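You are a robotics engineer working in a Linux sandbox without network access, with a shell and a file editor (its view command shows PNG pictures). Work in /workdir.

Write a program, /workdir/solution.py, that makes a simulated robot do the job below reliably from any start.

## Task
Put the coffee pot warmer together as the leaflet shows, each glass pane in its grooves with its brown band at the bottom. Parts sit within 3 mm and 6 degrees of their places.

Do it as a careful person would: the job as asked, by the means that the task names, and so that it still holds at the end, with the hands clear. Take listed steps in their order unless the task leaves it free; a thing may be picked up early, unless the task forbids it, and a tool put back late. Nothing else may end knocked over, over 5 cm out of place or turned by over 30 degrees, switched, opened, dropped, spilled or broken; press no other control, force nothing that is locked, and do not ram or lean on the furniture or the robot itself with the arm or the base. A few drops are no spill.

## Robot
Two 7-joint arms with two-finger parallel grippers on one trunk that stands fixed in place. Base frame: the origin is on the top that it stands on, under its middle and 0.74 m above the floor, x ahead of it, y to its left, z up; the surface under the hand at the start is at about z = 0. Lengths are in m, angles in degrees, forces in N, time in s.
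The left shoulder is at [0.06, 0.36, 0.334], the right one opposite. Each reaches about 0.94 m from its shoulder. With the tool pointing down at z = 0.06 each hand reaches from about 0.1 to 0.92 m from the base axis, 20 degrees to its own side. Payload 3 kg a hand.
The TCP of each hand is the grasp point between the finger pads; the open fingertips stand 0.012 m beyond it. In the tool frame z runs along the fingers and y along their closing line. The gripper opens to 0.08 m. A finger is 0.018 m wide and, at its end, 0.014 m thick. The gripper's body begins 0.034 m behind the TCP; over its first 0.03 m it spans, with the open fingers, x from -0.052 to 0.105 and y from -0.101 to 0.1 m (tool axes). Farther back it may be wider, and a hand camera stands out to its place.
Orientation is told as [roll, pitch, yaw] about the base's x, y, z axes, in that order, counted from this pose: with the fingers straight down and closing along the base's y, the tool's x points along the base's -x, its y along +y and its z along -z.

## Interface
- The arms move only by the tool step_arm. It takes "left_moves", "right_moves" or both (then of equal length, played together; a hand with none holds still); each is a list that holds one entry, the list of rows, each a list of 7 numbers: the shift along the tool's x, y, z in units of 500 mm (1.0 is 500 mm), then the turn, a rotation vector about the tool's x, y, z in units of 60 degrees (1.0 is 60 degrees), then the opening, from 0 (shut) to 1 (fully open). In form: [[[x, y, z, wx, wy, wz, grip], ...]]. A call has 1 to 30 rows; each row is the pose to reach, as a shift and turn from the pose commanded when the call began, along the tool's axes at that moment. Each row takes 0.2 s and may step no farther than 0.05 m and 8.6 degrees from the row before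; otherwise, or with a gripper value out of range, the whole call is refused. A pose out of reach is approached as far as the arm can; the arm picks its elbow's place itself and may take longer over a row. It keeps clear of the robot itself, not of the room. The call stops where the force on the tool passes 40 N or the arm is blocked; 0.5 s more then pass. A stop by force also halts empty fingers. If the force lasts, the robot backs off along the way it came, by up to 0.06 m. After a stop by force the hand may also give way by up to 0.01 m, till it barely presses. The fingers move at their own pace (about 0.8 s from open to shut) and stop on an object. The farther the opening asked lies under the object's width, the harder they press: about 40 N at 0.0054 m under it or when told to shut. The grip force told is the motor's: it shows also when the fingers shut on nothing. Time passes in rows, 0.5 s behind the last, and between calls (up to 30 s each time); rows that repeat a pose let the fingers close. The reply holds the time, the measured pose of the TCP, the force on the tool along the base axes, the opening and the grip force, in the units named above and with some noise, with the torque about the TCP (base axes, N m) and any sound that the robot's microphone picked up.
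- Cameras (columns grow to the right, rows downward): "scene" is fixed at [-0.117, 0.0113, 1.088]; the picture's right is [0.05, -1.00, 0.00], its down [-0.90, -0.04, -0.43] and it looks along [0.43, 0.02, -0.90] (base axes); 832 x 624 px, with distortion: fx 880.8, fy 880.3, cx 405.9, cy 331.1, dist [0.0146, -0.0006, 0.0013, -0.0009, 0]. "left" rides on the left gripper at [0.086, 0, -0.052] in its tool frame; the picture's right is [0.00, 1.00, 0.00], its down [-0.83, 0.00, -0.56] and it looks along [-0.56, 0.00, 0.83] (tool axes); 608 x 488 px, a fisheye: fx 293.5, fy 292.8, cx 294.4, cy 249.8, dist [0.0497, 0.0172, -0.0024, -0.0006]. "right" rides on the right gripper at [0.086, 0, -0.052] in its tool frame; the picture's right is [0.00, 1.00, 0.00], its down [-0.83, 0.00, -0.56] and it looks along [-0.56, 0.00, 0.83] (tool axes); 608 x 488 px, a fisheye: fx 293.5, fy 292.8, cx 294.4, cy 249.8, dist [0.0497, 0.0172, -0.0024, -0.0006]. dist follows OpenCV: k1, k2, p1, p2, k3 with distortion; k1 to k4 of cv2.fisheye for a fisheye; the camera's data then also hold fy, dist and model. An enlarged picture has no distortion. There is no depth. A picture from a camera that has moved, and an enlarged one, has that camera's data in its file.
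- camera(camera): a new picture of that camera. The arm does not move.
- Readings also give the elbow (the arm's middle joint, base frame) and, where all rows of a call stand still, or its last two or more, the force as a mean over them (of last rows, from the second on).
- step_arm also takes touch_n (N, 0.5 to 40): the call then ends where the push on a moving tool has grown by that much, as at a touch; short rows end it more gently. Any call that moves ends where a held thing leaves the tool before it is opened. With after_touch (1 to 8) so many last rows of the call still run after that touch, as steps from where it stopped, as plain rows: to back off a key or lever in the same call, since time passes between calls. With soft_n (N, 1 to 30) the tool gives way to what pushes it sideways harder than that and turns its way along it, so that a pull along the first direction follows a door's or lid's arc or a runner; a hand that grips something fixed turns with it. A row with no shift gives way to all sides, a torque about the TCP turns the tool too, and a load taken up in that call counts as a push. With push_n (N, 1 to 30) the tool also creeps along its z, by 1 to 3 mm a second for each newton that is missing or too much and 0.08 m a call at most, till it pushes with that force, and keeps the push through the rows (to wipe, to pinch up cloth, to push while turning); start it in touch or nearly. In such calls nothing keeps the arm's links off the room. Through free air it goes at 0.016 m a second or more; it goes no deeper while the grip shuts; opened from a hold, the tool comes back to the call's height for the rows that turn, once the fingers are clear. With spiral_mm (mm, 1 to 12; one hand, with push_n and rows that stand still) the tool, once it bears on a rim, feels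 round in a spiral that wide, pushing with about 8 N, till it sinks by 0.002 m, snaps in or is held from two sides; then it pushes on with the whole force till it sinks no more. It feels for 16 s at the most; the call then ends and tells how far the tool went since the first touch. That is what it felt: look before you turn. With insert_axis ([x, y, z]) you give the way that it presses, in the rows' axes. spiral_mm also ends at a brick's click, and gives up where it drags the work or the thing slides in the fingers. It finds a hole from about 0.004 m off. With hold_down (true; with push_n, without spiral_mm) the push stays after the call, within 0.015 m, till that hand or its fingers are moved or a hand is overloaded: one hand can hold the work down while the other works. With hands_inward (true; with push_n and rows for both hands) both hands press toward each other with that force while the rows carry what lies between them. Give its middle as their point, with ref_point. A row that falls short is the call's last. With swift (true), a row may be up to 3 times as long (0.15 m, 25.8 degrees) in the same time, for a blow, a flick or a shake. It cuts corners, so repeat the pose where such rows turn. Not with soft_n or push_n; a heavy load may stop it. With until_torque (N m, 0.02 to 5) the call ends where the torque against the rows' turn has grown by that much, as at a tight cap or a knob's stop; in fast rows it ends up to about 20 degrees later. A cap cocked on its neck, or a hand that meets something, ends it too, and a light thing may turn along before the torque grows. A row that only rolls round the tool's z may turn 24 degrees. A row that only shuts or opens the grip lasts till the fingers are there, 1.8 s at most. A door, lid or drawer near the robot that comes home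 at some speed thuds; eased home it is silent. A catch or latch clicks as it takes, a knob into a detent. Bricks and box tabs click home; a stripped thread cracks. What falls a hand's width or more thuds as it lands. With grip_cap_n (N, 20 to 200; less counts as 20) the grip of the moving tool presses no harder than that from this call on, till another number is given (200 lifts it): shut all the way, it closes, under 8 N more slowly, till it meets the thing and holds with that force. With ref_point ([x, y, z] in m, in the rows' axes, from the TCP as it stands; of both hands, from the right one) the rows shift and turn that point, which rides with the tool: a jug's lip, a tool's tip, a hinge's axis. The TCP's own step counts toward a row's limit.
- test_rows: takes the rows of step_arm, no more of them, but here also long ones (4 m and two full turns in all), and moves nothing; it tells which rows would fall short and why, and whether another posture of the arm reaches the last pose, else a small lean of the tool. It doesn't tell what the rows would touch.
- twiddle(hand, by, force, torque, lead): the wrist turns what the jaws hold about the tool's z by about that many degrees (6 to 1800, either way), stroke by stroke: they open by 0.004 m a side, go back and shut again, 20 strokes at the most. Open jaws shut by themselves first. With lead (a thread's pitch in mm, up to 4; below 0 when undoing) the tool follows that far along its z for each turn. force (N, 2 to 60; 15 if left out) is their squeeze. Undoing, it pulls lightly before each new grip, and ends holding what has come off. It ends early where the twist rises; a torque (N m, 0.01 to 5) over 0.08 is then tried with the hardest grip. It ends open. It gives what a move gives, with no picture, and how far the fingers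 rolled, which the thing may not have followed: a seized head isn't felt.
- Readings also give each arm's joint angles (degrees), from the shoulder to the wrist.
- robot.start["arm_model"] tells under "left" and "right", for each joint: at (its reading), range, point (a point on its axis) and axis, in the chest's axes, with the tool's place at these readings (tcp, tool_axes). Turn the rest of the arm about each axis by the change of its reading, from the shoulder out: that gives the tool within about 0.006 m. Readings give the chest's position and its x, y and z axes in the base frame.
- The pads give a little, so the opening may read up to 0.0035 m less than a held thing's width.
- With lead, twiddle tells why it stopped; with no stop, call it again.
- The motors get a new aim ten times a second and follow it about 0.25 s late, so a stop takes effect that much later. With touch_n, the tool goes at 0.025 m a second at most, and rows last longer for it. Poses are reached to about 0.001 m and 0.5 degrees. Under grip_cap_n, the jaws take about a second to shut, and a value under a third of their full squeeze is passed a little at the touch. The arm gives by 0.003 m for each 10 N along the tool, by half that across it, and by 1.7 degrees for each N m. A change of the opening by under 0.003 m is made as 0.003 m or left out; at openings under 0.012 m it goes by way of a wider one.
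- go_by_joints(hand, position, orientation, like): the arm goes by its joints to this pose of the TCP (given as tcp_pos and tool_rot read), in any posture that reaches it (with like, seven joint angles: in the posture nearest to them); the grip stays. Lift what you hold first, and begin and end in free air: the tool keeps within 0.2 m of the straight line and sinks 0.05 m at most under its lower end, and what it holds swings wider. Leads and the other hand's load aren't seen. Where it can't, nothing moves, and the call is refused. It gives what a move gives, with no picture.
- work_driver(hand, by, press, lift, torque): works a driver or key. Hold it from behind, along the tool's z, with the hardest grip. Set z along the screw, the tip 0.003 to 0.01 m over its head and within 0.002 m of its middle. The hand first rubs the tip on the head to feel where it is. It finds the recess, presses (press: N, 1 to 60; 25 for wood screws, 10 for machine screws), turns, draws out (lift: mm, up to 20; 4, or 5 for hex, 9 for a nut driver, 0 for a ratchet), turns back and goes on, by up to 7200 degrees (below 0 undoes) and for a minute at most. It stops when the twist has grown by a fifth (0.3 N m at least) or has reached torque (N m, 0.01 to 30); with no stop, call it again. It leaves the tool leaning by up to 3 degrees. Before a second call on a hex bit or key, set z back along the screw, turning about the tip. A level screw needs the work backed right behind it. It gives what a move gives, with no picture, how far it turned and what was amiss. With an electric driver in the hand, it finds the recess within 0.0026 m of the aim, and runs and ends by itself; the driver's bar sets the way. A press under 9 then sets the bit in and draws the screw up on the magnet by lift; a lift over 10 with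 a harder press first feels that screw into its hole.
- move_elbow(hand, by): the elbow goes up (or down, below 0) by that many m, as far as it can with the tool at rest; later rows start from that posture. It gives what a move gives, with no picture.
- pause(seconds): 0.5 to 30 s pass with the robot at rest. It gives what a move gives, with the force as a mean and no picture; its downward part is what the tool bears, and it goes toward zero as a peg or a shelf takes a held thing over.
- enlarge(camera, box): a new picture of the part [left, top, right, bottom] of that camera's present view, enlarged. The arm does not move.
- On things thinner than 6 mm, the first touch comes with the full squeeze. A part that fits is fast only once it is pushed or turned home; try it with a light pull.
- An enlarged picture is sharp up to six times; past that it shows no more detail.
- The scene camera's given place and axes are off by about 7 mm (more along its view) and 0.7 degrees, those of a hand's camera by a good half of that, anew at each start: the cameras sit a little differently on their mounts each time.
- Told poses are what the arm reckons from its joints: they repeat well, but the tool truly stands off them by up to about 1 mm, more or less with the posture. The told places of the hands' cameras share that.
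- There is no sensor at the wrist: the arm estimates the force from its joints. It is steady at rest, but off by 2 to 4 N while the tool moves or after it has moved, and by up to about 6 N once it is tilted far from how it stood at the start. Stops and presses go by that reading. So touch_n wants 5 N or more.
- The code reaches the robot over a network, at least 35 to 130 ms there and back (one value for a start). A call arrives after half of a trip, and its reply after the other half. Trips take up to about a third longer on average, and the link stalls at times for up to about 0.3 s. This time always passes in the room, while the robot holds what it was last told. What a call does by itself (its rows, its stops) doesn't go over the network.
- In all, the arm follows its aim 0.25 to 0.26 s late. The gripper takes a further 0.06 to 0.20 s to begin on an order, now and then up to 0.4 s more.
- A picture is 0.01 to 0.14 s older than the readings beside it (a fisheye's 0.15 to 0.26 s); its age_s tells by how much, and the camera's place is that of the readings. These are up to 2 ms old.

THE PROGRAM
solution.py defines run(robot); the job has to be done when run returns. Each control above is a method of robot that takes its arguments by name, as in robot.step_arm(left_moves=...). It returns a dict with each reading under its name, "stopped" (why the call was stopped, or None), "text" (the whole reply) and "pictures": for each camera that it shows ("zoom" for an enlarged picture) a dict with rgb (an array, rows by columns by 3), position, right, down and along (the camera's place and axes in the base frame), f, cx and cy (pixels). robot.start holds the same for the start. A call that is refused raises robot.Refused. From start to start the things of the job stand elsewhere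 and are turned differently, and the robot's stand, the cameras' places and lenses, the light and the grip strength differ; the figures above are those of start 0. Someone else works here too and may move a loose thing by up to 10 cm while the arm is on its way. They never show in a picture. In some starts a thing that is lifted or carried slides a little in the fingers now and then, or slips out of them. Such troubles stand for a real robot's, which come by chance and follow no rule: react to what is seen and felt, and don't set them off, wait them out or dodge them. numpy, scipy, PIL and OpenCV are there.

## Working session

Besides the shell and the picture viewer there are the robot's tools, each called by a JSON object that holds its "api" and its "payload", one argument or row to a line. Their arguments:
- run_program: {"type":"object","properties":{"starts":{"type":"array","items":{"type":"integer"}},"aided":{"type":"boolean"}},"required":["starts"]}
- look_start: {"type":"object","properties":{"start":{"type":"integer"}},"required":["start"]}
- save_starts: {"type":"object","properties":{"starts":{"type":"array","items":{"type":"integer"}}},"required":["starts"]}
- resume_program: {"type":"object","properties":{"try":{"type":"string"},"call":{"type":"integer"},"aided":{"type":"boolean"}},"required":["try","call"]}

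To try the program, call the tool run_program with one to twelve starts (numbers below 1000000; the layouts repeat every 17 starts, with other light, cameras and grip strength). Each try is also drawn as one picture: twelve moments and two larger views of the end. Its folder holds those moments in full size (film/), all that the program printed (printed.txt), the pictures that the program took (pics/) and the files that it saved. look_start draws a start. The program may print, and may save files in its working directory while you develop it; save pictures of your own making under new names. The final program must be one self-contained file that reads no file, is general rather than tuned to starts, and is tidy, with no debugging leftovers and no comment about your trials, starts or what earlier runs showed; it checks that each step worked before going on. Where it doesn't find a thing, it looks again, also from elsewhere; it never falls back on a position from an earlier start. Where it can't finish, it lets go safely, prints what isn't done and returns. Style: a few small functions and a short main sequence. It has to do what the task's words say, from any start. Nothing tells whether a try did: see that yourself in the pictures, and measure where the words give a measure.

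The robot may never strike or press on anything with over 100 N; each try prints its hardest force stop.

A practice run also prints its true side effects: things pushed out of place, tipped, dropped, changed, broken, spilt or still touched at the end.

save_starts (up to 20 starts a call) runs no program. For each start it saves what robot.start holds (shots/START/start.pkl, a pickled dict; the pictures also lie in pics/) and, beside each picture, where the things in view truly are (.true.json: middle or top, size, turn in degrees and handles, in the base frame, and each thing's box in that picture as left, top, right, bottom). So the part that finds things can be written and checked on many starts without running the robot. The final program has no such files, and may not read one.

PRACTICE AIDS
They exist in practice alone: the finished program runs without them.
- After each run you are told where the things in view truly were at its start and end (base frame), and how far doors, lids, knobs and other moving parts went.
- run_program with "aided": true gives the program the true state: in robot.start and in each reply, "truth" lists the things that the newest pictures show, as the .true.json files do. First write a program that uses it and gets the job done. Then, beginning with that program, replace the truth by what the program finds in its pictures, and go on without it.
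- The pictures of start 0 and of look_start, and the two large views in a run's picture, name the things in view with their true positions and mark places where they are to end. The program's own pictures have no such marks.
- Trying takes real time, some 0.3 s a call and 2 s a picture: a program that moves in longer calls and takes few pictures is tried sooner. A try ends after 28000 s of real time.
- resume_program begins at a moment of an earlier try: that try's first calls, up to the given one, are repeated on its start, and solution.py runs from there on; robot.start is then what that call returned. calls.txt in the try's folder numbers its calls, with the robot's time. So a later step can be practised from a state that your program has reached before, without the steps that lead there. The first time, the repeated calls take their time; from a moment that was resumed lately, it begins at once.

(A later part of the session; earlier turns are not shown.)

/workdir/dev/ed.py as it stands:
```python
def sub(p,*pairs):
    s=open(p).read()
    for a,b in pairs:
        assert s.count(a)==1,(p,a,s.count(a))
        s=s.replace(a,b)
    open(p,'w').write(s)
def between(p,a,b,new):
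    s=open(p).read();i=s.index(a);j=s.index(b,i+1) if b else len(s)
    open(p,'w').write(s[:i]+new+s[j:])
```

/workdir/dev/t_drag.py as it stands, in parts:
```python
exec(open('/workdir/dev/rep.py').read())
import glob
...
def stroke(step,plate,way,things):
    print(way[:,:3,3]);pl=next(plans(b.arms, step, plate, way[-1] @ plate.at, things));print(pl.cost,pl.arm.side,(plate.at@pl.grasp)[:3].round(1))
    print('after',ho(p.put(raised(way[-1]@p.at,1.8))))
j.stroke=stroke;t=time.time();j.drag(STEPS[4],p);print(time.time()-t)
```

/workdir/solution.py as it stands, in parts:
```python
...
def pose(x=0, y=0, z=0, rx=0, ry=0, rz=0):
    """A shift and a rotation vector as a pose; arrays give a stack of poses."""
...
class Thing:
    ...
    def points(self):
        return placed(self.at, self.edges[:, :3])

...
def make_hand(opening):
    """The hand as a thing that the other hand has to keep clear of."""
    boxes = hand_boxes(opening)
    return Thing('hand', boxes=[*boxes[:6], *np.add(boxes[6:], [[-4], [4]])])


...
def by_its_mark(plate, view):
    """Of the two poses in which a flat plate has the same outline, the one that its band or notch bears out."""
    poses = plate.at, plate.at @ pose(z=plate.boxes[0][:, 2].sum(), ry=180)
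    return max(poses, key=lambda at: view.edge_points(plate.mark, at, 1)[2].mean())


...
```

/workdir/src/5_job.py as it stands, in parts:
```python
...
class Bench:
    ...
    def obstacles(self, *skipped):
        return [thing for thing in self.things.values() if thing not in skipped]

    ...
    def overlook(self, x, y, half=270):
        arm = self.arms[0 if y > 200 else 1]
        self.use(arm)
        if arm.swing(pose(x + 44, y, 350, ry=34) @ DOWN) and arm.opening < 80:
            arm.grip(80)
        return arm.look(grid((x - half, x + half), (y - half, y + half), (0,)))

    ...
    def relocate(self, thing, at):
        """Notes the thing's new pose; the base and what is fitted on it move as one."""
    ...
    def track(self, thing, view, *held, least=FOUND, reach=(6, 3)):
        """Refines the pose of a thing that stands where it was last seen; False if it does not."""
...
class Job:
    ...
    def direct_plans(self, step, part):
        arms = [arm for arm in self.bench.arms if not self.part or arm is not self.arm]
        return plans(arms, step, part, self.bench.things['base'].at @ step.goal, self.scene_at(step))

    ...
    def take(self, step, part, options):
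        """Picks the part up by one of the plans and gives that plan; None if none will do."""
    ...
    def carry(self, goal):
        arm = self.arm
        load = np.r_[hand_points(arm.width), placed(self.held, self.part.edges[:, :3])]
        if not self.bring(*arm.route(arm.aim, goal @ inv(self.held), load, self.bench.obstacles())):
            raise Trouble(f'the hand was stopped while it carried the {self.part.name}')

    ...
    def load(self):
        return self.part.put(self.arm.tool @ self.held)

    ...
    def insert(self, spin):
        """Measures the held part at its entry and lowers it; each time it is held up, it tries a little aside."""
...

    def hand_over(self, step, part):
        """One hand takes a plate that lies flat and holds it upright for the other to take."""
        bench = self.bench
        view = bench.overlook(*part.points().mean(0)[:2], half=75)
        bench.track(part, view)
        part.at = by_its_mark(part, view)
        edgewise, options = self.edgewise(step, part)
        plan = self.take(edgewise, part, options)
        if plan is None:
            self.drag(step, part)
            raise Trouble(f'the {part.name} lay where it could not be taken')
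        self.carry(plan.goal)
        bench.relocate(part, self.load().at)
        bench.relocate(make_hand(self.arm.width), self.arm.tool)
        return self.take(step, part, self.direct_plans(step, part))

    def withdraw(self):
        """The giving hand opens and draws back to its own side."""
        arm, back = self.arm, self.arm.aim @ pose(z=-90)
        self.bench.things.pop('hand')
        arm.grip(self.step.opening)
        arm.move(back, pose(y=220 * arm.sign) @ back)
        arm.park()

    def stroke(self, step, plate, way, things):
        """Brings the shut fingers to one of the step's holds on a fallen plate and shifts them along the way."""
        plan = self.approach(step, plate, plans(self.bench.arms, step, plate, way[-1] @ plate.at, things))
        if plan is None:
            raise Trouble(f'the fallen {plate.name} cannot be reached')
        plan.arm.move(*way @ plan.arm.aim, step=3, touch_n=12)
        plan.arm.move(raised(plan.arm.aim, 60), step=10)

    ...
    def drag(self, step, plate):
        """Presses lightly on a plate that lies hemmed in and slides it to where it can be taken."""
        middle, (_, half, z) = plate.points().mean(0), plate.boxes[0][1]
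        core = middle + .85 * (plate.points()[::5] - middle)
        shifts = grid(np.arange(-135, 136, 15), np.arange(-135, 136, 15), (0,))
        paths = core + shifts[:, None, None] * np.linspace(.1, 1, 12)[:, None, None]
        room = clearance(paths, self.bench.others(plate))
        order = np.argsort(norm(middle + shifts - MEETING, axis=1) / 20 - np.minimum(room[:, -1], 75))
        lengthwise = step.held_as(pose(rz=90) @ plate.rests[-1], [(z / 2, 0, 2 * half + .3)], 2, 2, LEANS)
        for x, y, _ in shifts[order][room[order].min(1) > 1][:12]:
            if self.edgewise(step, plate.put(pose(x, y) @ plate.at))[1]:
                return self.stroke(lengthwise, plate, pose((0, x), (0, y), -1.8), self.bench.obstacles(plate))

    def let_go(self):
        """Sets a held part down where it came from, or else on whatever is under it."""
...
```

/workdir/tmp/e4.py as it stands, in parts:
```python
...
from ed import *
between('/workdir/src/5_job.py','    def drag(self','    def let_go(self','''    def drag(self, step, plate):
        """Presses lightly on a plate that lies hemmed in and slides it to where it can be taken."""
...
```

```bash
cd /workdir; export OMP_NUM_THREADS=1; cat > tmp/e5.py <<'E'
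import sys; sys.path.insert(0,'/workdir/dev')
from ed import *
between('/workdir/src/5_job.py','    def hand_over(self','    def withdraw(self','''    def hand_over(self, step, part):
        """One hand takes a plate that lies flat and holds it upright for the other to take."""
        bench = self.bench
        if not self.edgewise(step, part)[1]:
            self.drag(step, part)
        view = bench.overlook(*part.points().mean(0)[:2], half=75)
        bench.track(part, view)
        part.at = by_its_mark(part, view)
        edgewise, options = self.edgewise(step, part)
        plan = self.take(edgewise, part, options)
        if plan:
            self.carry(plan.goal)
            bench.relocate(part, self.load().at)
            bench.relocate(make_hand(self.arm.width), self.arm.tool)
            return self.take(step, part, self.direct_plans(step, part))

''')
sub('/workdir/src/5_job.py',
("""                return self.stroke(lengthwise, plate, pose((0, x), (0, y), -1.8), self.bench.obstacles(plate))
""","""                self.stroke(lengthwise, plate, pose((0, x), (0, y), -1.8), self.bench.obstacles(plate))
                return self.bench.relocate(plate, pose(x, y) @ plate.at)
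"""))
E
python tmp/e5.py; sed -i "s/print('after',ho(p.put(raised(way\[-1\]@p.at,1.8))))/pass/" dev/t_drag.py; echo "print(p.points().mean(0), len(j.edgewise(STEPS[4],p)[1]))" >> dev/t_drag.py; python dev/t_drag.py; dev/build.sh final; awk 'length>120' solution.py; python -m pyflakes solution.py 2>&1 | head; grep -nE "open\(|pickle|truth|_log|debug" solution.py; sed -n '/def edgewise/,/def let_go/p' solution.py; tail -18 solution.py
```

```text
[510.12  59.86   2.  ]
before [inf, inf]
[[  0.    0.   -1.8]
 [ 60.  135.   -1.8]]
4.3156732891832235 left [[ -0.9   0.4   0.  510.1]
 [  0.4   0.9  -0.   59.9]
 [ -0.    0.   -1.   16.3]]
3.43550705909729
[570.12 194.86   2.  ] 44
1340 solution.py
python3.13: No module named pyflakes
    def edgewise(self, step, plate):
        """The step of taking a flat plate by its long edges and holding it upright, and the plans for that."""
        x, _, z = plate.boxes[0][1]
        holds = [(sign * (x - inset), -z / 2, tip) for tip, inset, sign in product((-6, .3, 1.5), (10, 5), (1, -1))]
        step = step.held_as(plate.rests[-1], holds, z, min(z + 20, 80), LEANS)
        things = self.bench.obstacles(self.bench.things[plate.name])
        options = [plans([arm], step, plate, pose(*MEETING, rz=90 - 120 * arm.sign), things) for arm in self.bench.arms]
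        return step, sorted(chain(*options), key=attrgetter('cost'))

    def hand_over(self, step, part):
        """One hand takes a plate that lies flat and holds it upright for the other to take."""
        bench = self.bench
        if not self.edgewise(step, part)[1]:
            self.drag(step, part)
        view = bench.overlook(*part.points().mean(0)[:2], half=75)
        bench.track(part, view)
        part.at = by_its_mark(part, view)
        edgewise, options = self.edgewise(step, part)
        plan = self.take(edgewise, part, options)
        if plan:
            self.carry(plan.goal)
            bench.relocate(part, self.load().at)
            bench.relocate(make_hand(self.arm.width), self.arm.tool)
            return self.take(step, part, self.direct_plans(step, part))

    def withdraw(self):
        """The giving hand opens and draws back to its own side."""
        arm, back = self.arm, self.arm.aim @ pose(z=-90)
        self.bench.things.pop('hand')
        arm.grip(self.step.opening)
        arm.move(back, pose(y=220 * arm.sign) @ back)
        arm.park()

    def stroke(self, step, plate, way, things):
        """Brings the shut fingers to one of the step's holds on a fallen plate and shifts them along the way."""
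        plan = self.approach(step, plate, plans(self.bench.arms, step, plate, way[-1] @ plate.at, things))
        if plan is None:
            raise Trouble(f'the fallen {plate.name} cannot be reached')
        plan.arm.move(*way @ plan.arm.aim, step=3, touch_n=12)
        plan.arm.move(raised(plan.arm.aim, 60), step=10)

    def sweep(self, step, pane):
        """Sweeps a pane that leans on the next one back into its slot (first tipping that one toward it,
        which raises its top above that one), or a pane that lies half off the stand onto the table."""
        upright = level(pane.at, 0)
        aside, tip, ahead, up = INTO_SLOT if pane.at[2, 2] > 0 else OFF_STAND
        holds = [(aside, y, tip) for y in (0, 15, -15, 30, -30)]
        self.stroke(step.held_as(pose(rz=90) @ inv(upright) @ pane.at, holds, 2, 2), pane,
                    upright @ pose(y=ahead, z=up) @ inv(upright),
                    [thing for thing in self.bench.obstacles() if 'pane' not in thing.name])

    def drag(self, step, plate):
        """Presses lightly on a plate that lies hemmed in and slides it to where it can be taken."""
        middle, (_, half, z) = plate.points().mean(0), plate.boxes[0][1]
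        core = middle + .85 * (plate.points()[::5] - middle)
        shifts = grid(np.arange(-135, 136, 15), np.arange(-135, 136, 15), (0,))
        paths = core + shifts[:, None, None] * np.linspace(.1, 1, 12)[:, None, None]
        room = clearance(paths, self.bench.others(plate))
        order = np.argsort(norm(middle + shifts - MEETING, axis=1) / 20 - np.minimum(room[:, -1], 75))
        lengthwise = step.held_as(pose(rz=90) @ plate.rests[-1], [(z / 2, 0, 2 * half + .3)], 2, 2, LEANS)
        for x, y, _ in shifts[order][room[order].min(1) > 1][:12]:
            if self.edgewise(step, plate.put(pose(x, y) @ plate.at))[1]:
                self.stroke(lengthwise, plate, pose((0, x), (0, y), -1.8), self.bench.obstacles(plate))
                return self.bench.relocate(plate, pose(x, y) @ plate.at)

    def let_go(self):
                raise Trouble(f'not found: {step.part}')
            self.fit_part(step)


def run(robot):
    job, rounds = Job(robot), Counter()
    for arm in job.bench.arms:
        arm.move(raised(arm.aim, 370 - arm.aim[2, 3]))
    while len(job.bench.fitted) < len(STEPS) and rounds[len(job.bench.fitted)] < ATTEMPTS:
        try:
            job.assemble()
        except (Trouble, robot.Refused) as trouble:
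            print(trouble)
            job.let_go()
        rounds[len(job.bench.fitted)] += 1
    job.bench.use(None)
    left = [step.part for step in STEPS if step.part not in job.bench.fitted]
    print(f'Not done: {", ".join(left)}' if left else 'The warmer is put together.')
```

{"api": "run_program", "payload": {
  "starts": [136,137,138,139,140,141,142,143,144,145]
}}

```text
start 136: the program ran to its end; ended at 708 s after 400 calls; force stops 0; side effects: none; picture: runs/041_start136/film.png
truly, at the start (base frame, m): brass candle cup middle [0.158, 0.165, 0.006], turned -113.0 degrees; white tealight middle [0.169, -0.002, 0.008], turned 174.0 degrees; short glass chimney middle [0.263, 0.312, 0.023], turned -156.0 degrees; short green glass pane middle [0.28, 0.124, 0.04], turned -83.0 degrees; short green glass pane middle [0.319, 0.129, 0.04], turned -83.0 degrees; long orange glass pane middle [0.359, 0.133, 0.04], turned -83.0 degrees; long orange glass pane middle [0.399, 0.138, 0.04], turned -83.0 degrees; bronze crown frame middle [0.422, -0.301, 0.008], turned -48.0 degrees; long brass grate bar middle [0.238, -0.292, 0.009], turned -35.0 degrees; short brass grate bar middle [0.132, -0.056, 0.009], turned -174.0 degrees; leaflet middle [0.64, -0.076, 0.133], turned -90.0 degrees; bronze warmer base middle [0.315, -0.03, 0.047], turned -90.0 degrees; beech pane stand middle [0.339, 0.131, 0.01], turned -83.0 degrees; beech bar stand middle [0.275, -0.22, 0.007], turned -90.0 degrees
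truly, at the end (base frame, m): brass candle cup middle [0.315, -0.03, 0.016], turned -23.0 degrees; white tealight middle [0.315, -0.03, 0.022], turned -141.0 degrees; short glass chimney middle [0.316, -0.03, 0.037], turned 38.0 degrees; short green glass pane middle [0.316, -0.095, 0.048], turned -180.0 degrees; short green glass pane middle [0.314, 0.035, 0.048], turned -180.0 degrees; long orange glass pane middle [0.27, -0.03, 0.048], turned -90.0 degrees; long orange glass pane middle [0.36, -0.03, 0.048], turned -90.0 degrees; bronze crown frame middle [0.315, -0.029, 0.092], turned -90.0 degrees; long brass grate bar middle [0.315, -0.029, 0.1], turned -90.0 degrees; short brass grate bar middle [0.314, -0.029, 0.1], turned -180.0 degrees
The warmer is put together.

start 137: the program ran to its end; ended at 763 s after 421 calls; force stops 0; side effects: none; picture: runs/041_start137/film.png
truly, at the start (base frame, m): brass candle cup middle [0.176, -0.122, 0.006], turned 169.0 degrees; white tealight middle [0.479, 0.245, 0.008], turned -81.0 degrees; short glass chimney middle [0.106, -0.019, 0.023], turned 33.0 degrees; short green glass pane middle [0.302, 0.158, 0.04], turned -72.0 degrees; short green glass pane middle [0.341, 0.17, 0.04], turned -72.0 degrees; long orange glass pane middle [0.379, 0.182, 0.04], turned -72.0 degrees; long orange glass pane middle [0.417, 0.194, 0.04], turned -72.0 degrees; bronze crown frame middle [0.408, -0.266, 0.008], turned -86.0 degrees; long brass grate bar middle [0.23, -0.073, 0.009], turned -86.0 degrees; short brass grate bar middle [0.166, -0.21, 0.009], turned -1.0 degrees; leaflet middle [0.613, -0.031, 0.133], turned -98.0 degrees; beech pane stand middle [0.36, 0.176, 0.01], turned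 -72.0 degrees; bronze warmer base middle [0.315, -0.03, 0.047], turned -90.0 degrees; beech bar stand middle [0.275, -0.22, 0.007], turned -90.0 degrees
truly, at the end (base frame, m): brass candle cup middle [0.315, -0.03, 0.016], turned -63.0 degrees; white tealight middle [0.316, -0.029, 0.022], turned 2.0 degrees; short glass chimney middle [0.316, -0.029, 0.037], turned -155.0 degrees; short green glass pane middle [0.315, -0.095, 0.048], turned 180.0 degrees; short green glass pane middle [0.315, 0.035, 0.048], turned -180.0 degrees; long orange glass pane middle [0.36, -0.03, 0.048], turned -90.0 degrees; long orange glass pane middle [0.27, -0.03, 0.048], turned -90.0 degrees; bronze crown frame middle [0.314, -0.03, 0.092], turned -90.0 degrees; long brass grate bar middle [0.314, -0.031, 0.1], turned -90.0 degrees; short brass grate bar middle [0.314, -0.031, 0.1], turned 0.0 degrees
The warmer is put together.

start 138: the program ran to its end; ended at 782 s after 438 calls; force stops 0; side effects: none; picture: runs/041_start138/film.png
truly, at the start (base frame, m): brass candle cup middle [0.29, 0.287, 0.006], turned -101.0 degrees; white tealight middle [0.078, 0.149, 0.008], turned 104.0 degrees; short glass chimney middle [0.158, 0.174, 0.023], turned -162.0 degrees; short green glass pane middle [0.338, 0.159, 0.04], turned -78.0 degrees; short green glass pane middle [0.377, 0.167, 0.04], turned -78.0 degrees; long orange glass pane middle [0.416, 0.175, 0.04], turned -78.0 degrees; long orange glass pane middle [0.455, 0.183, 0.04], turned -78.0 degrees; bronze crown frame middle [0.438, -0.228, 0.008], turned 101.0 degrees; long brass grate bar middle [0.167, -0.24, 0.009], turned 125.0 degrees; short brass grate bar middle [0.19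, -0.134, 0.009], turned 168.0 degrees; leaflet middle [0.634, -0.05, 0.133], turned -90.0 degrees; beech pane stand middle [0.397, 0.171, 0.01], turned -78.0 degrees; bronze warmer base middle [0.315, -0.03, 0.047], turned -90.0 degrees
truly, at the end (base frame, m): brass candle cup middle [0.315, -0.03, 0.016], turned -102.0 degrees; white tealight middle [0.315, -0.031, 0.022], turned 156.0 degrees; short glass chimney middle [0.316, -0.03, 0.037], turned 168.0 degrees; short green glass pane middle [0.315, -0.095, 0.048], turned -180.0 degrees; short green glass pane middle [0.315, 0.035, 0.048], turned -1.0 degrees; long orange glass pane middle [0.36, -0.03, 0.048], turned -90.0 degrees; long orange glass pane middle [0.27, -0.03, 0.048], turned -90.0 degrees; bronze crown frame middle [0.316, -0.03, 0.092], turned 90.0 degrees; long brass grate bar middle [0.316, -0.03, 0.1], turned -90.0 degrees; short brass grate bar middle [0.316, -0.03, 0.1], turned 0.0 degrees
the long pane 1 slipped out of the fingers
The warmer is put together.

start 139: the program ran to its end; ended at 809 s after 426 calls; force stops 0; side effects: none; picture: runs/041_start139/film.png
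truly, at the start (base frame, m): brass candle cup middle [0.475, -0.028, 0.006], turned -157.0 degrees; white tealight middle [0.085, 0.103, 0.008], turned -38.0 degrees; short glass chimney middle [0.275, 0.256, 0.023], turned 28.0 degrees; short green glass pane middle [0.344, 0.093, 0.04], turned -77.0 degrees; short green glass pane middle [0.383, 0.101, 0.04], turned -77.0 degrees; long orange glass pane middle [0.422, 0.11, 0.04], turned -77.0 degrees; long orange glass pane middle [0.461, 0.119, 0.04], turned -77.0 degrees; bronze crown frame middle [0.306, -0.42, 0.008], turned -99.0 degrees; long brass grate bar middle [0.132, -0.049, 0.009], turned 43.0 degrees; short brass grate bar middle [0.048, -0.157, 0.009], turned -96.0 degrees; leaflet middle [0.64, -0.116, 0.133], turned -90.0 degrees; beech pane stand middle [0.403, 0.106, 0.01], turned -77.0 degrees
truly, at the end (base frame, m): brass candle cup middle [0.315, -0.08, 0.016], turned -30.0 degrees; white tealight middle [0.315, -0.081, 0.022], turned -150.0 degrees; short glass chimney middle [0.316, -0.08, 0.037], turned 14.0 degrees; short green glass pane middle [0.315, -0.015, 0.048], turned -180.0 degrees; short green glass pane middle [0.316, -0.145, 0.048], turned 0.0 degrees; long orange glass pane middle [0.27, -0.081, 0.048], turned -90.0 degrees; long orange glass pane middle [0.36, -0.08, 0.048], turned -90.0 degrees; bronze crown frame middle [0.315, -0.08, 0.092], turned 90.0 degrees; long brass grate bar middle [0.315, -0.08, 0.1], turned -90.0 degrees; short brass grate bar middle [0.316, -0.08, 0.1], turned 180.0 degrees
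The warmer is put together.

start 140: the program ran to its end; ended at 722 s after 420 calls; force stops 0; side effects: none; picture: runs/041_start140/film.png
truly, at the start (base frame, m): brass candle cup middle [0.116, -0.034, 0.006], turned 146.0 degrees; white tealight middle [0.494, 0.083, 0.008], turned -171.0 degrees; short glass chimney middle [0.315, 0.189, 0.023], turned 5.0 degrees; short green glass pane middle [0.299, 0.036, 0.04], turned -72.0 degrees; short green glass pane middle [0.337, 0.048, 0.04], turned -72.0 degrees; long orange glass pane middle [0.375, 0.06, 0.04], turned -72.0 degrees; long orange glass pane middle [0.413, 0.072, 0.04], turned -72.0 degrees; bronze crown frame middle [0.431, -0.307, 0.008], turned -86.0 degrees; long brass grate bar middle [0.106, -0.179, 0.009], turned -146.0 degrees; short brass grate bar middle [0.203, -0.38, 0.009], turned 102.0 degrees; leaflet middle [0.636, -0.172, 0.133], turned -88.0 degrees; beech bar stand middle [0.275, -0.32, 0.007], turned -90.0 degrees; bronze warmer base middle [0.315, -0.13, 0.047], turned -90.0 degrees; beech pane stand middle [0.356, 0.054, 0.01], turned -72.0 degrees
truly, at the end (base frame, m): brass candle cup middle [0.315, -0.13, 0.016], turned -64.0 degrees; white tealight middle [0.315, -0.129, 0.022], turned -80.0 degrees; short glass chimney middle [0.315, -0.129, 0.037], turned -2.0 degrees; short green glass pane middle [0.315, -0.065, 0.048], turned 0.0 degrees; short green glass pane middle [0.315, -0.195, 0.048], turned 0.0 degrees; long orange glass pane middle [0.27, -0.13, 0.048], turned -90.0 degrees; long orange glass pane middle [0.36, -0.13, 0.048], turned -90.0 degrees; bronze crown frame middle [0.315, -0.13, 0.092], turned -90.0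 degrees; long brass grate bar middle [0.315, -0.13, 0.1], turned -90.0 degrees; short brass grate bar middle [0.315, -0.129, 0.1], turned 180.0 degrees
The warmer is put together.

start 141: the program ran to its end; ended at 825 s after 440 calls; force stops 0; side effects: none; picture: runs/041_start141/film.png
truly, at the start (base frame, m): brass candle cup middle [0.178, 0.072, 0.006], turned -21.0 degrees; white tealight middle [0.485, 0.248, 0.008], turned 105.0 degrees; short glass chimney middle [0.277, 0.177, 0.023], turned -145.0 degrees; short green glass pane middle [0.381, 0.146, 0.04], turned -91.0 degrees; short green glass pane middle [0.421, 0.145, 0.04], turned -91.0 degrees; long orange glass pane middle [0.461, 0.144, 0.04], turned -91.0 degrees; long orange glass pane middle [0.501, 0.144, 0.04], turned -91.0 degrees; bronze crown frame middle [0.459, -0.259, 0.008], turned -92.0 degrees; long brass grate bar middle [0.045, -0.099, 0.009], turned 2.0 degrees; short brass grate bar middle [0.191, -0.113, 0.009], turned 57.0 degrees; leaflet middle [0.641, -0.046, 0.133], turned -92.0 degrees; beech pane stand middle [0.441, 0.145, 0.01], turned -91.0 degrees; bronze warmer base middle [0.315, -0.03, 0.047], turned -90.0 degrees
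truly, at the end (base frame, m): brass candle cup middle [0.315, -0.03, 0.016], turned -36.0 degrees; white tealight middle [0.315, -0.031, 0.022], turned -53.0 degrees; short glass chimney middle [0.315, -0.03, 0.037], turned 95.0 degrees; short green glass pane middle [0.316, 0.035, 0.048], turned 0.0 degrees; short green glass pane middle [0.315, -0.095, 0.048], turned -180.0 degrees; long orange glass pane middle [0.27, -0.03, 0.048], turned -90.0 degrees; long orange glass pane middle [0.36, -0.03, 0.048], turned -90.0 degrees; bronze crown frame middle [0.315, -0.03, 0.092], turned -90.0 degrees; long brass grate bar middle [0.315, -0.03, 0.1], turned -90.0 degrees; short brass grate bar middle [0.315, -0.03, 0.1], turned 180.0 degrees
the frame is no longer where it was
The warmer is put together.

start 142: the program ran to its end; ended at 739 s after 426 calls; force stops 0; side effects: none; picture: runs/041_start142/film.png
truly, at the start (base frame, m): brass candle cup middle [0.292, 0.417, 0.006], turned -54.0 degrees; white tealight middle [0.451, -0.039, 0.008], turned -156.0 degrees; short glass chimney middle [0.478, 0.323, 0.023], turned 179.0 degrees; short green glass pane middle [0.23, 0.28, 0.04], turned -108.0 degrees; short green glass pane middle [0.268, 0.268, 0.04], turned -108.0 degrees; long orange glass pane middle [0.306, 0.256, 0.04], turned -108.0 degrees; long orange glass pane middle [0.344, 0.244, 0.04], turned -108.0 degrees; bronze crown frame middle [0.441, -0.209, 0.008], turned -6.0 degrees; short brass grate bar middle [0.453, 0.047, 0.009], turned -49.0 degrees; leaflet middle [0.644, 0.034, 0.133], turned -90.0 degrees; bronze warmer base middle [0.315, 0.07, 0.047], turned -90.0 degrees; beech pane stand middle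 [0.287, 0.262, 0.01], turned -108.0 degrees; beech bar stand middle [0.275, -0.12, 0.007], turned -90.0 degrees
truly, at the end (base frame, m): brass candle cup middle [0.315, 0.07, 0.016], turned 155.0 degrees; white tealight middle [0.315, 0.07, 0.022], turned -168.0 degrees; short glass chimney middle [0.315, 0.07, 0.037], turned 142.0 degrees; short green glass pane middle [0.315, 0.135, 0.048], turned 0.0 degrees; short green glass pane middle [0.315, 0.005, 0.048], turned 0.0 degrees; long orange glass pane middle [0.36, 0.069, 0.048], turned -90.0 degrees; long orange glass pane middle [0.27, 0.07, 0.048], turned -90.0 degrees; bronze crown frame middle [0.315, 0.07, 0.092], turned -90.0 degrees; long brass grate bar middle [0.314, 0.07, 0.1], turned 90.0 degrees; short brass grate bar middle [0.314, 0.071, 0.1], turned 0.0 degrees
the tealight is no longer where it was
The warmer is put together.

start 143: the program ran to its end; ended at 759 s after 435 calls; force stops 0; side effects: none; picture: runs/041_start143/film.png
truly, at the start (base frame, m): brass candle cup middle [0.432, 0.074, 0.006], turned -64.0 degrees; white tealight middle [0.206, 0.37, 0.008], turned -15.0 degrees; short glass chimney middle [0.378, 0.404, 0.023], turned 63.0 degrees; short green glass pane middle [0.356, 0.284, 0.04], turned -99.0 degrees; short green glass pane middle [0.396, 0.278, 0.04], turned -99.0 degrees; long orange glass pane middle [0.435, 0.272, 0.04], turned -99.0 degrees; long orange glass pane middle [0.475, 0.265, 0.04], turned -99.0 degrees; bronze crown frame middle [0.437, -0.095, 0.008], turned -9.0 degrees; long brass grate bar middle [0.24, 0.241, 0.009], turned 147.0 degrees; short brass grate bar middle [0.101, 0.081, 0.009], turned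 -141.0 degrees; leaflet middle [0.644, 0.06, 0.133], turned -89.0 degrees; bronze warmer base middle [0.315, 0.07, 0.047], turned -90.0 degrees; beech pane stand middle [0.415, 0.275, 0.01], turned -99.0 degrees; beech bar stand middle [0.275, -0.12, 0.007], turned -90.0 degrees
truly, at the end (base frame, m): brass candle cup middle [0.316, 0.07, 0.016], turned 26.0 degrees; white tealight middle [0.316, 0.07, 0.022], turned 104.0 degrees; short glass chimney middle [0.316, 0.069, 0.037], turned -87.0 degrees; short green glass pane middle [0.314, 0.135, 0.048], turned 180.0 degrees; short green glass pane middle [0.315, 0.005, 0.048], turned 180.0 degrees; long orange glass pane middle [0.27, 0.07, 0.048], turned -90.0 degrees; long orange glass pane middle [0.361, 0.07, 0.048], turned -90.0 degrees; bronze crown frame middle [0.315, 0.071, 0.092], turned 90.0 degrees; long brass grate bar middle [0.316, 0.07, 0.1], turned 90.0 degrees; short brass grate bar middle [0.316, 0.071, 0.1], turned 0.0 degrees
The warmer is put together.

start 144: the program ran to its end; ended at 776 s after 445 calls; force stops 0; side effects: none; picture: runs/041_start144/film.png
truly, at the start (base frame, m): brass candle cup middle [0.16, 0.094, 0.006], turned 136.0 degrees; white tealight middle [0.467, -0.103, 0.008], turned -20.0 degrees; short glass chimney middle [0.26, 0.02, 0.023], turned 85.0 degrees; short green glass pane middle [0.326, 0.038, 0.04], turned -83.0 degrees; short green glass pane middle [0.365, 0.043, 0.04], turned -83.0 degrees; long orange glass pane middle [0.405, 0.048, 0.04], turned -83.0 degrees; long orange glass pane middle [0.445, 0.053, 0.04], turned -83.0 degrees; bronze crown frame middle [0.412, -0.329, 0.008], turned -91.0 degrees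; long brass grate bar middle [0.404, -0.159, 0.009], turned 81.0 degrees; short brass grate bar middle [0.328, -0.297, 0.009], turned 90.0 degrees; leaflet middle [0.615, -0.132, 0.133], turned -90.0 degrees; bronze warmer base middle [0.315, -0.13, 0.047], turned -90.0 degrees; beech bar stand middle [0.275, -0.32, 0.007], turned -90.0 degrees; beech pane stand middle [0.385, 0.045, 0.01], turned -83.0 degrees
truly, at the end (base frame, m): brass candle cup middle [0.315, -0.13, 0.016], turned -125.0 degrees; white tealight middle [0.315, -0.129, 0.022], turned 107.0 degrees; short glass chimney middle [0.315, -0.13, 0.037], turned 40.0 degrees; short green glass pane middle [0.316, -0.065, 0.048], turned 180.0 degrees; short green glass pane middle [0.316, -0.195, 0.048], turned 180.0 degrees; long orange glass pane middle [0.36, -0.13, 0.048], turned -90.0 degrees; long orange glass pane middle [0.27, -0.131, 0.048], turned -90.0 degrees; bronze crown frame middle [0.315, -0.131, 0.092], turned -90.0 degrees; long brass grate bar middle [0.315, -0.131, 0.1], turned -90.0 degrees; short brass grate bar middle [0.315, -0.131, 0.1], turned 180.0 degrees
the hand was stopped on its way down to the long bar
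The warmer is put together.

start 145: the program ran to its end; ended at 885 s after 464 calls; force stops 0; side effects: none; picture: runs/041_start145/film.png
truly, at the start (base frame, m): brass candle cup middle [0.16, 0.077, 0.006], turned 79.0 degrees; white tealight middle [0.143, -0.014, 0.008], turned -74.0 degrees; short glass chimney middle [0.321, 0.221, 0.023], turned -23.0 degrees; short green glass pane middle [0.253, 0.087, 0.04], turned -126.0 degrees; short green glass pane middle [0.285, 0.063, 0.04], turned -126.0 degrees; long orange glass pane middle [0.317, 0.04, 0.04], turned -126.0 degrees; long orange glass pane middle [0.35, 0.016, 0.04], turned -126.0 degrees; bronze crown frame middle [0.371, -0.356, 0.008], turned 170.0 degrees; long brass grate bar middle [0.109, -0.123, 0.009], turned -93.0 degrees; short brass grate bar middle [0.225, -0.279, 0.009], turned 14.0 degrees; leaflet middle [0.541, -0.035, 0.133], turned -92.0 degrees; bronze warmer base middle [0.265, -0.13, 0.047], turned -90.0 degrees; beech pane stand middle [0.301, 0.052, 0.01], turned -126.0 degrees
truly, at the end (base frame, m): brass candle cup middle [0.265, -0.13, 0.016], turned -34.0 degrees; white tealight middle [0.265, -0.13, 0.022], turned 15.0 degrees; short glass chimney middle [0.265, -0.13, 0.037], turned 60.0 degrees; short green glass pane middle [0.265, -0.195, 0.048], turned 180.0 degrees; long orange glass pane middle [0.22, -0.13, 0.048], turned -90.0 degrees; long orange glass pane middle [0.31, -0.13, 0.048], turned -90.0 degrees; bronze crown frame middle [0.265, -0.13, 0.092], turned 90.0 degrees; long brass grate bar middle [0.265, -0.13, 0.1], turned 90.0 degrees; short brass grate bar middle [0.265, -0.13, 0.1], turned 0.0 degrees
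The warmer is put together.
```

```bash
cd /workdir; cmp solution.py runs/041_start145/solution.py && echo same; ls runs/041_start145/pics | tail -40 | tr '\n' ' '; python - <<'E'
import cv2,glob,numpy as np
out=[]
for s in range(136,146):
    im=cv2.imread(f'/workdir/runs/041_start{s}/film.png')[600:1000,50:590]
    im=cv2.resize(im,(648,480),interpolation=cv2.INTER_CUBIC);cv2.putText(im,str(s),(10,35),0,1.2,(0,255,255),2);out.append(im)
out+= [0*out[0]]*2
cv2.imwrite('/workdir/tmp/ends.png',cv2.vconcat([cv2.hconcat(out[i:i+3]) for i in range(0,12,3)]))
out=[]
for s in range(136,146):
    f=sorted(glob.glob(f'/workdir/runs/041_start{s}/pics/*zoom*.png'))
    im=cv2.resize(cv2.imread(f[-1]),(480,400));cv2.putText(im,str(s),(10,35),0,1.2,(0,255,255),2);out.append(im)
out+= [0*out[0]]*2
cv2.imwrite('/workdir/tmp/last.png',cv2.vconcat([cv2.hconcat(out[i:i+4]) for i in range(0,12,4)]))
E
```

```text
same
371_zoom.json 371_zoom.png 375_zoom.json 375_zoom.png 383_zoom.json 383_zoom.png 387_zoom.json 387_zoom.png 401_zoom.json 401_zoom.png 409_zoom.json 409_zoom.png 412_zoom.json 412_zoom.png 421_zoom.json 421_zoom.png 425_zoom.json 425_zoom.png 438_zoom.json 438_zoom.png 443_zoom.json 443_zoom.png 446_zoom.json 446_zoom.png 454_zoom.json 454_zoom.png 458_zoom.json 458_zoom.png 471_zoom.json 471_zoom.png 477_zoom.json 477_zoom.png 480_zoom.json 480_zoom.png 488_zoom.json 488_zoom.png 492_zoom.json 492_zoom.png 506_zoom.json 506_zoom.png 
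```

View /workdir/tmp/ends.png

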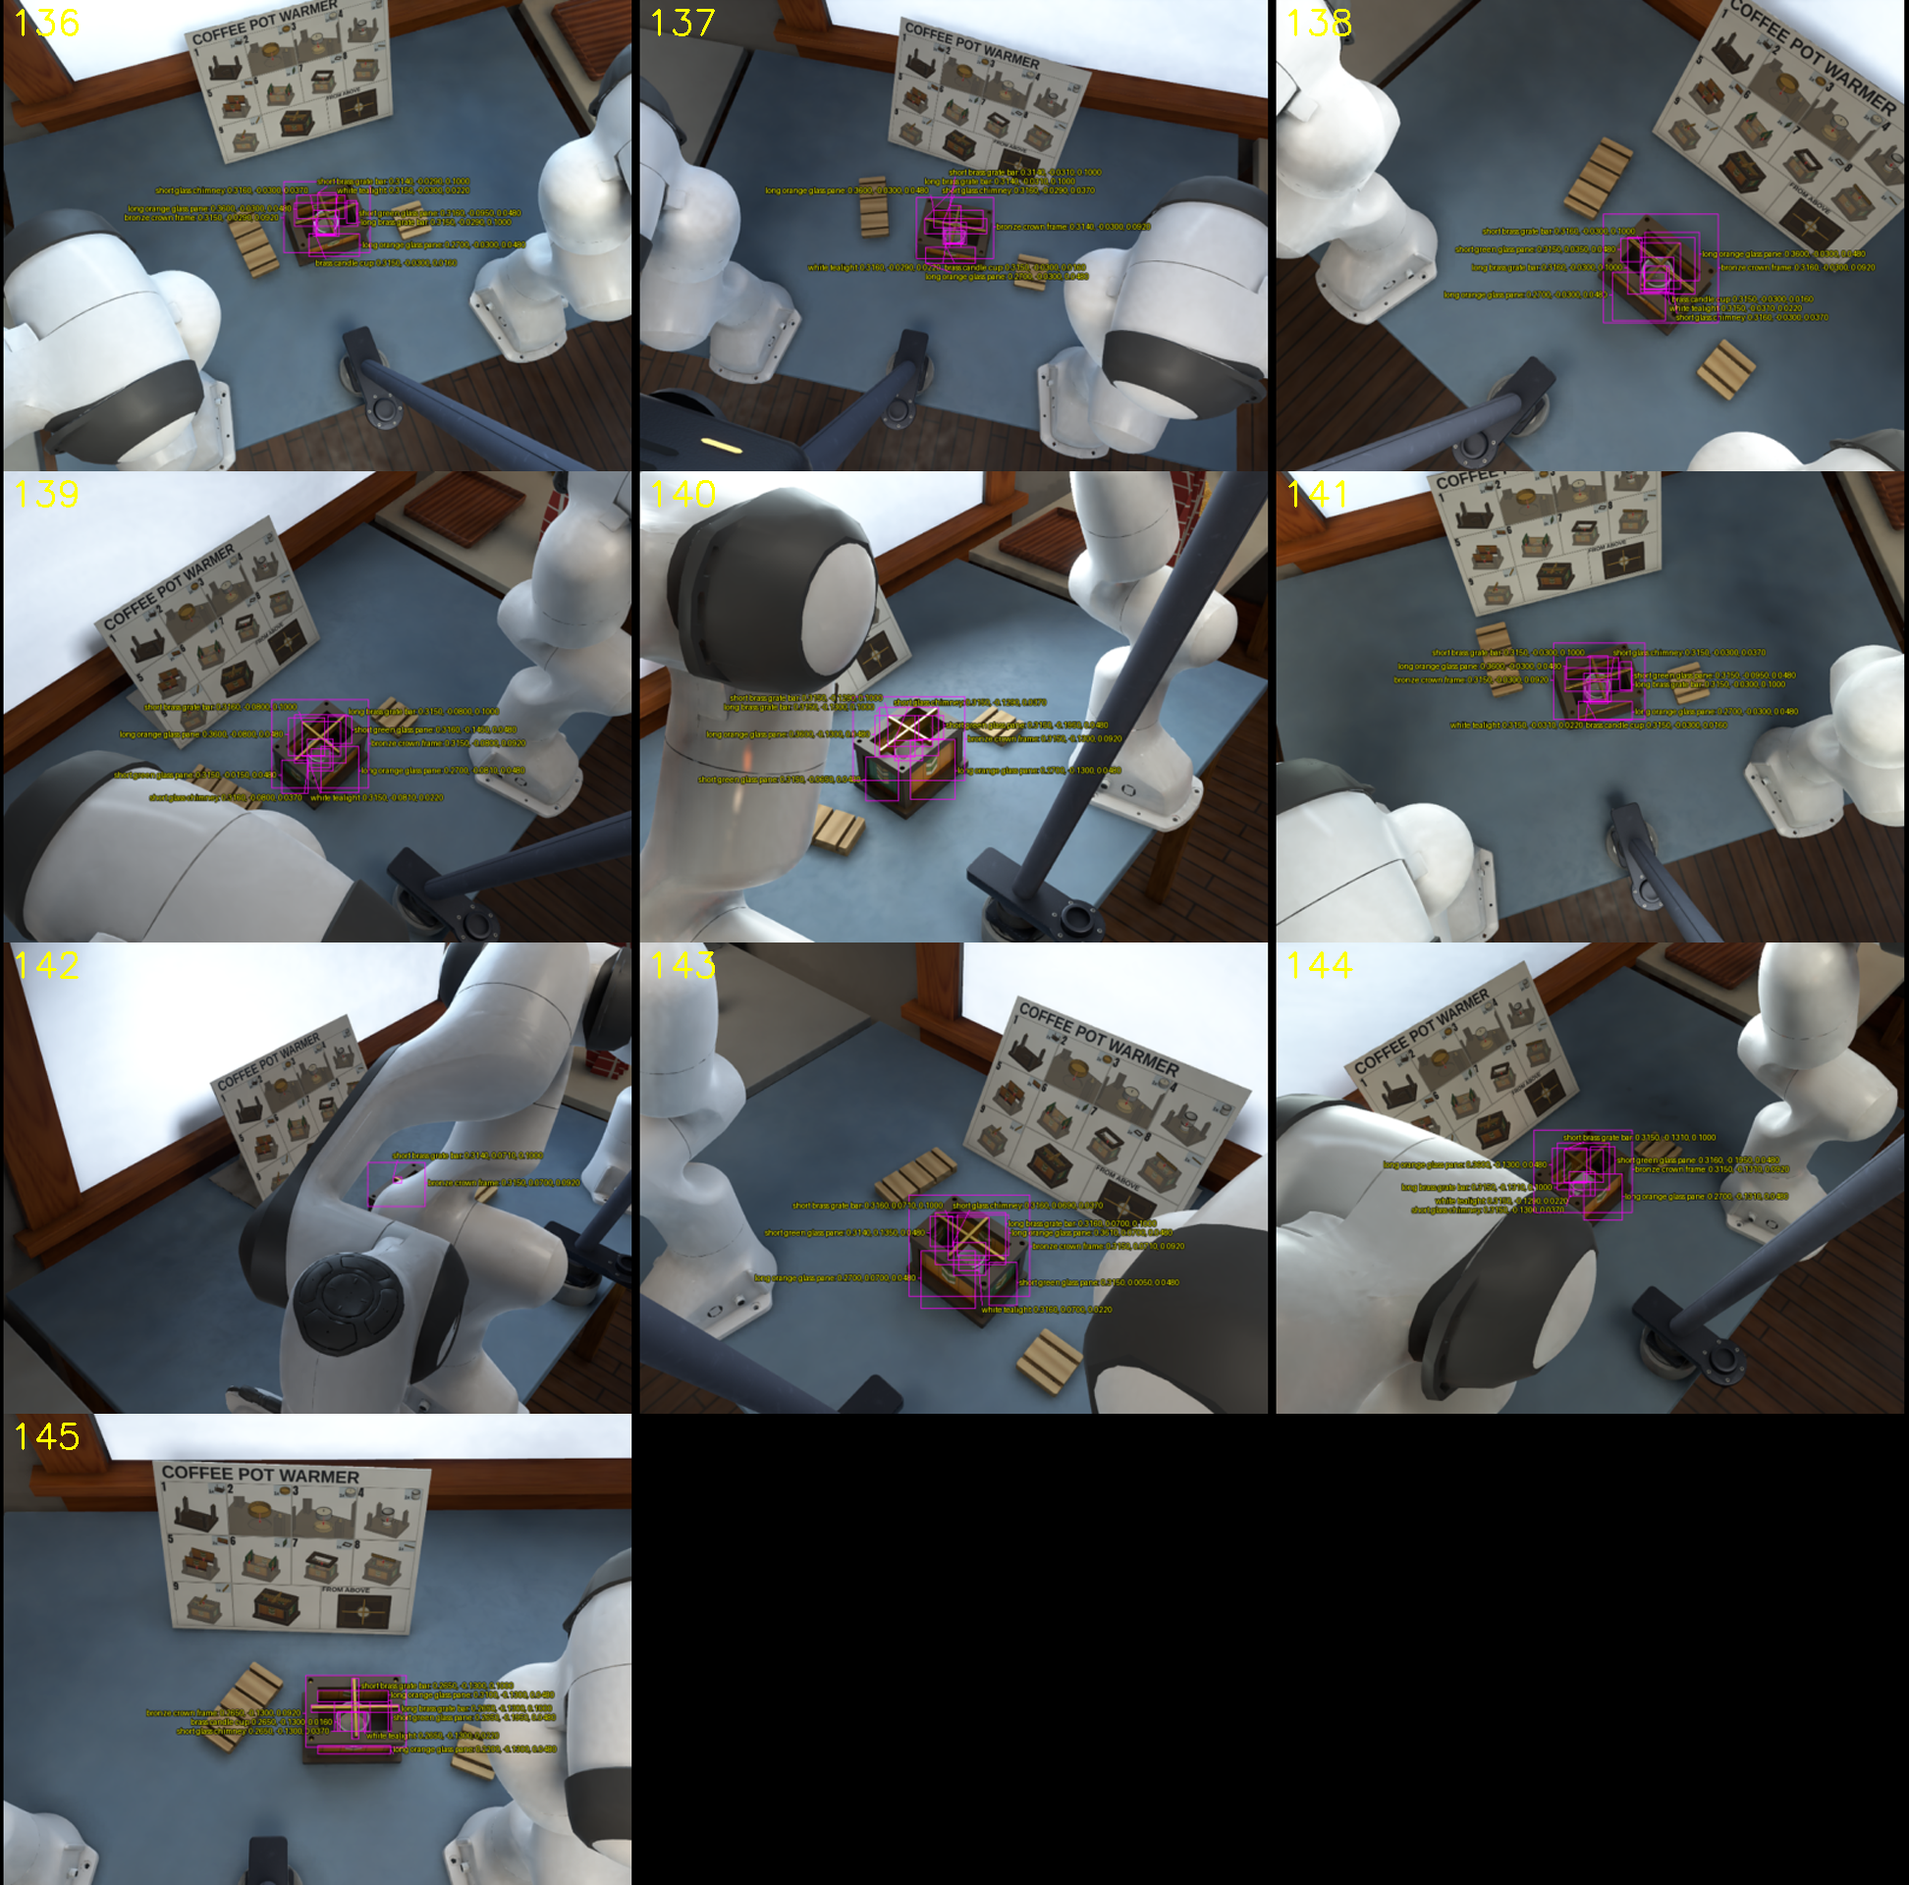

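View /workdir/tmp/last.png

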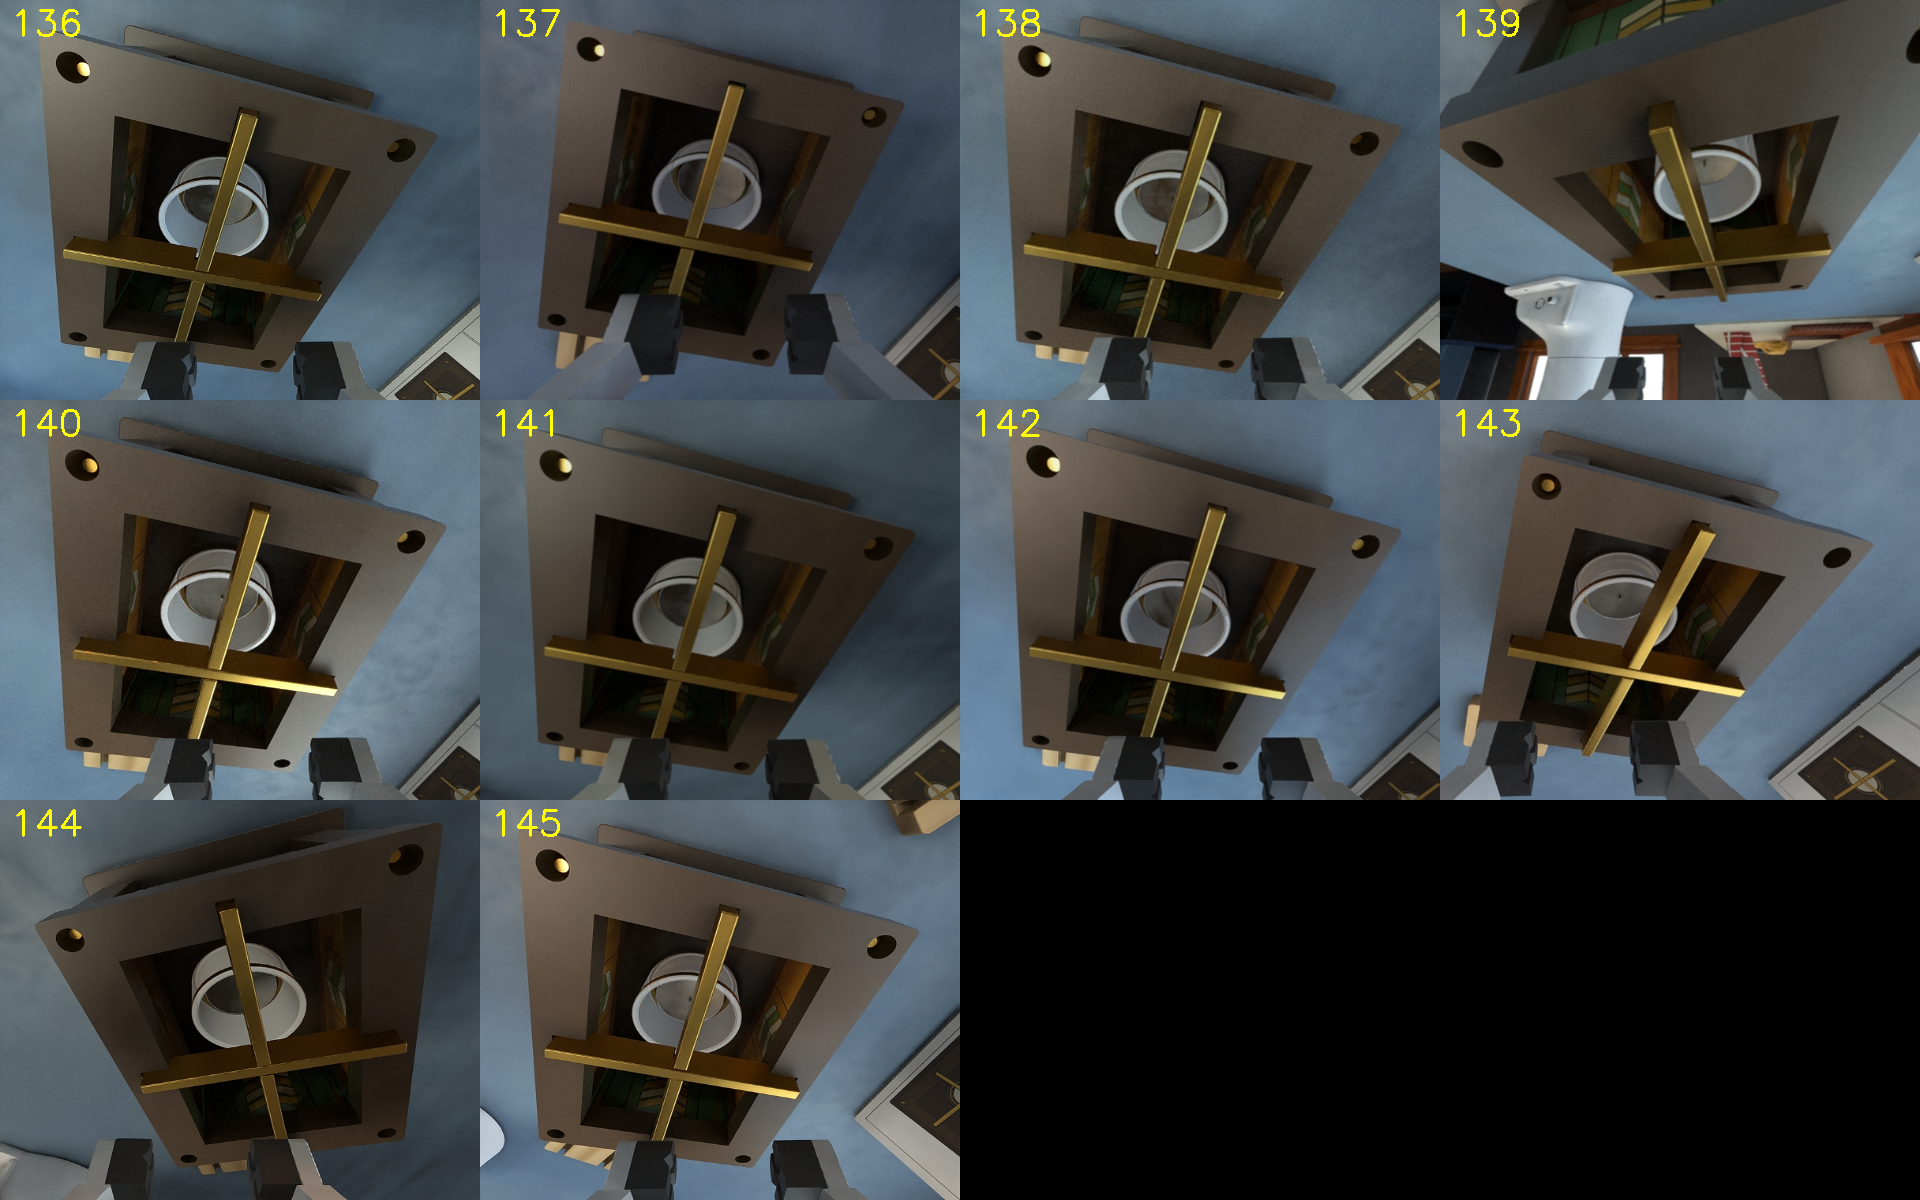

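```bash
cd /workdir; python - <<'E'
import cv2,glob,numpy as np,json
out=[]
for s,ks in ((138,(-31,-26,-21,-16)),(145,(-31,-26,-21,-16)),(145,(-22,-17,-13,-12))):
    f=sorted(glob.glob(f'/workdir/runs/041_start{s}/pics/*zoom*.png'))
    for k in ks:
        im=cv2.imread(f[k]);im=(255*(im/255.)**.75).astype(np.uint8);im=cv2.resize(im,(480,420));cv2.putText(im,f'{s} {f[k][-12:-9]}',(10,35),0,1.1,(0,255,255),2);out.append(im)
cv2.imwrite('/workdir/tmp/last.png',cv2.vconcat([cv2.hconcat(out[i:i+4]) for i in range(0,12,4)]))
E
grep -c . solution.py
```

```text
1128
```

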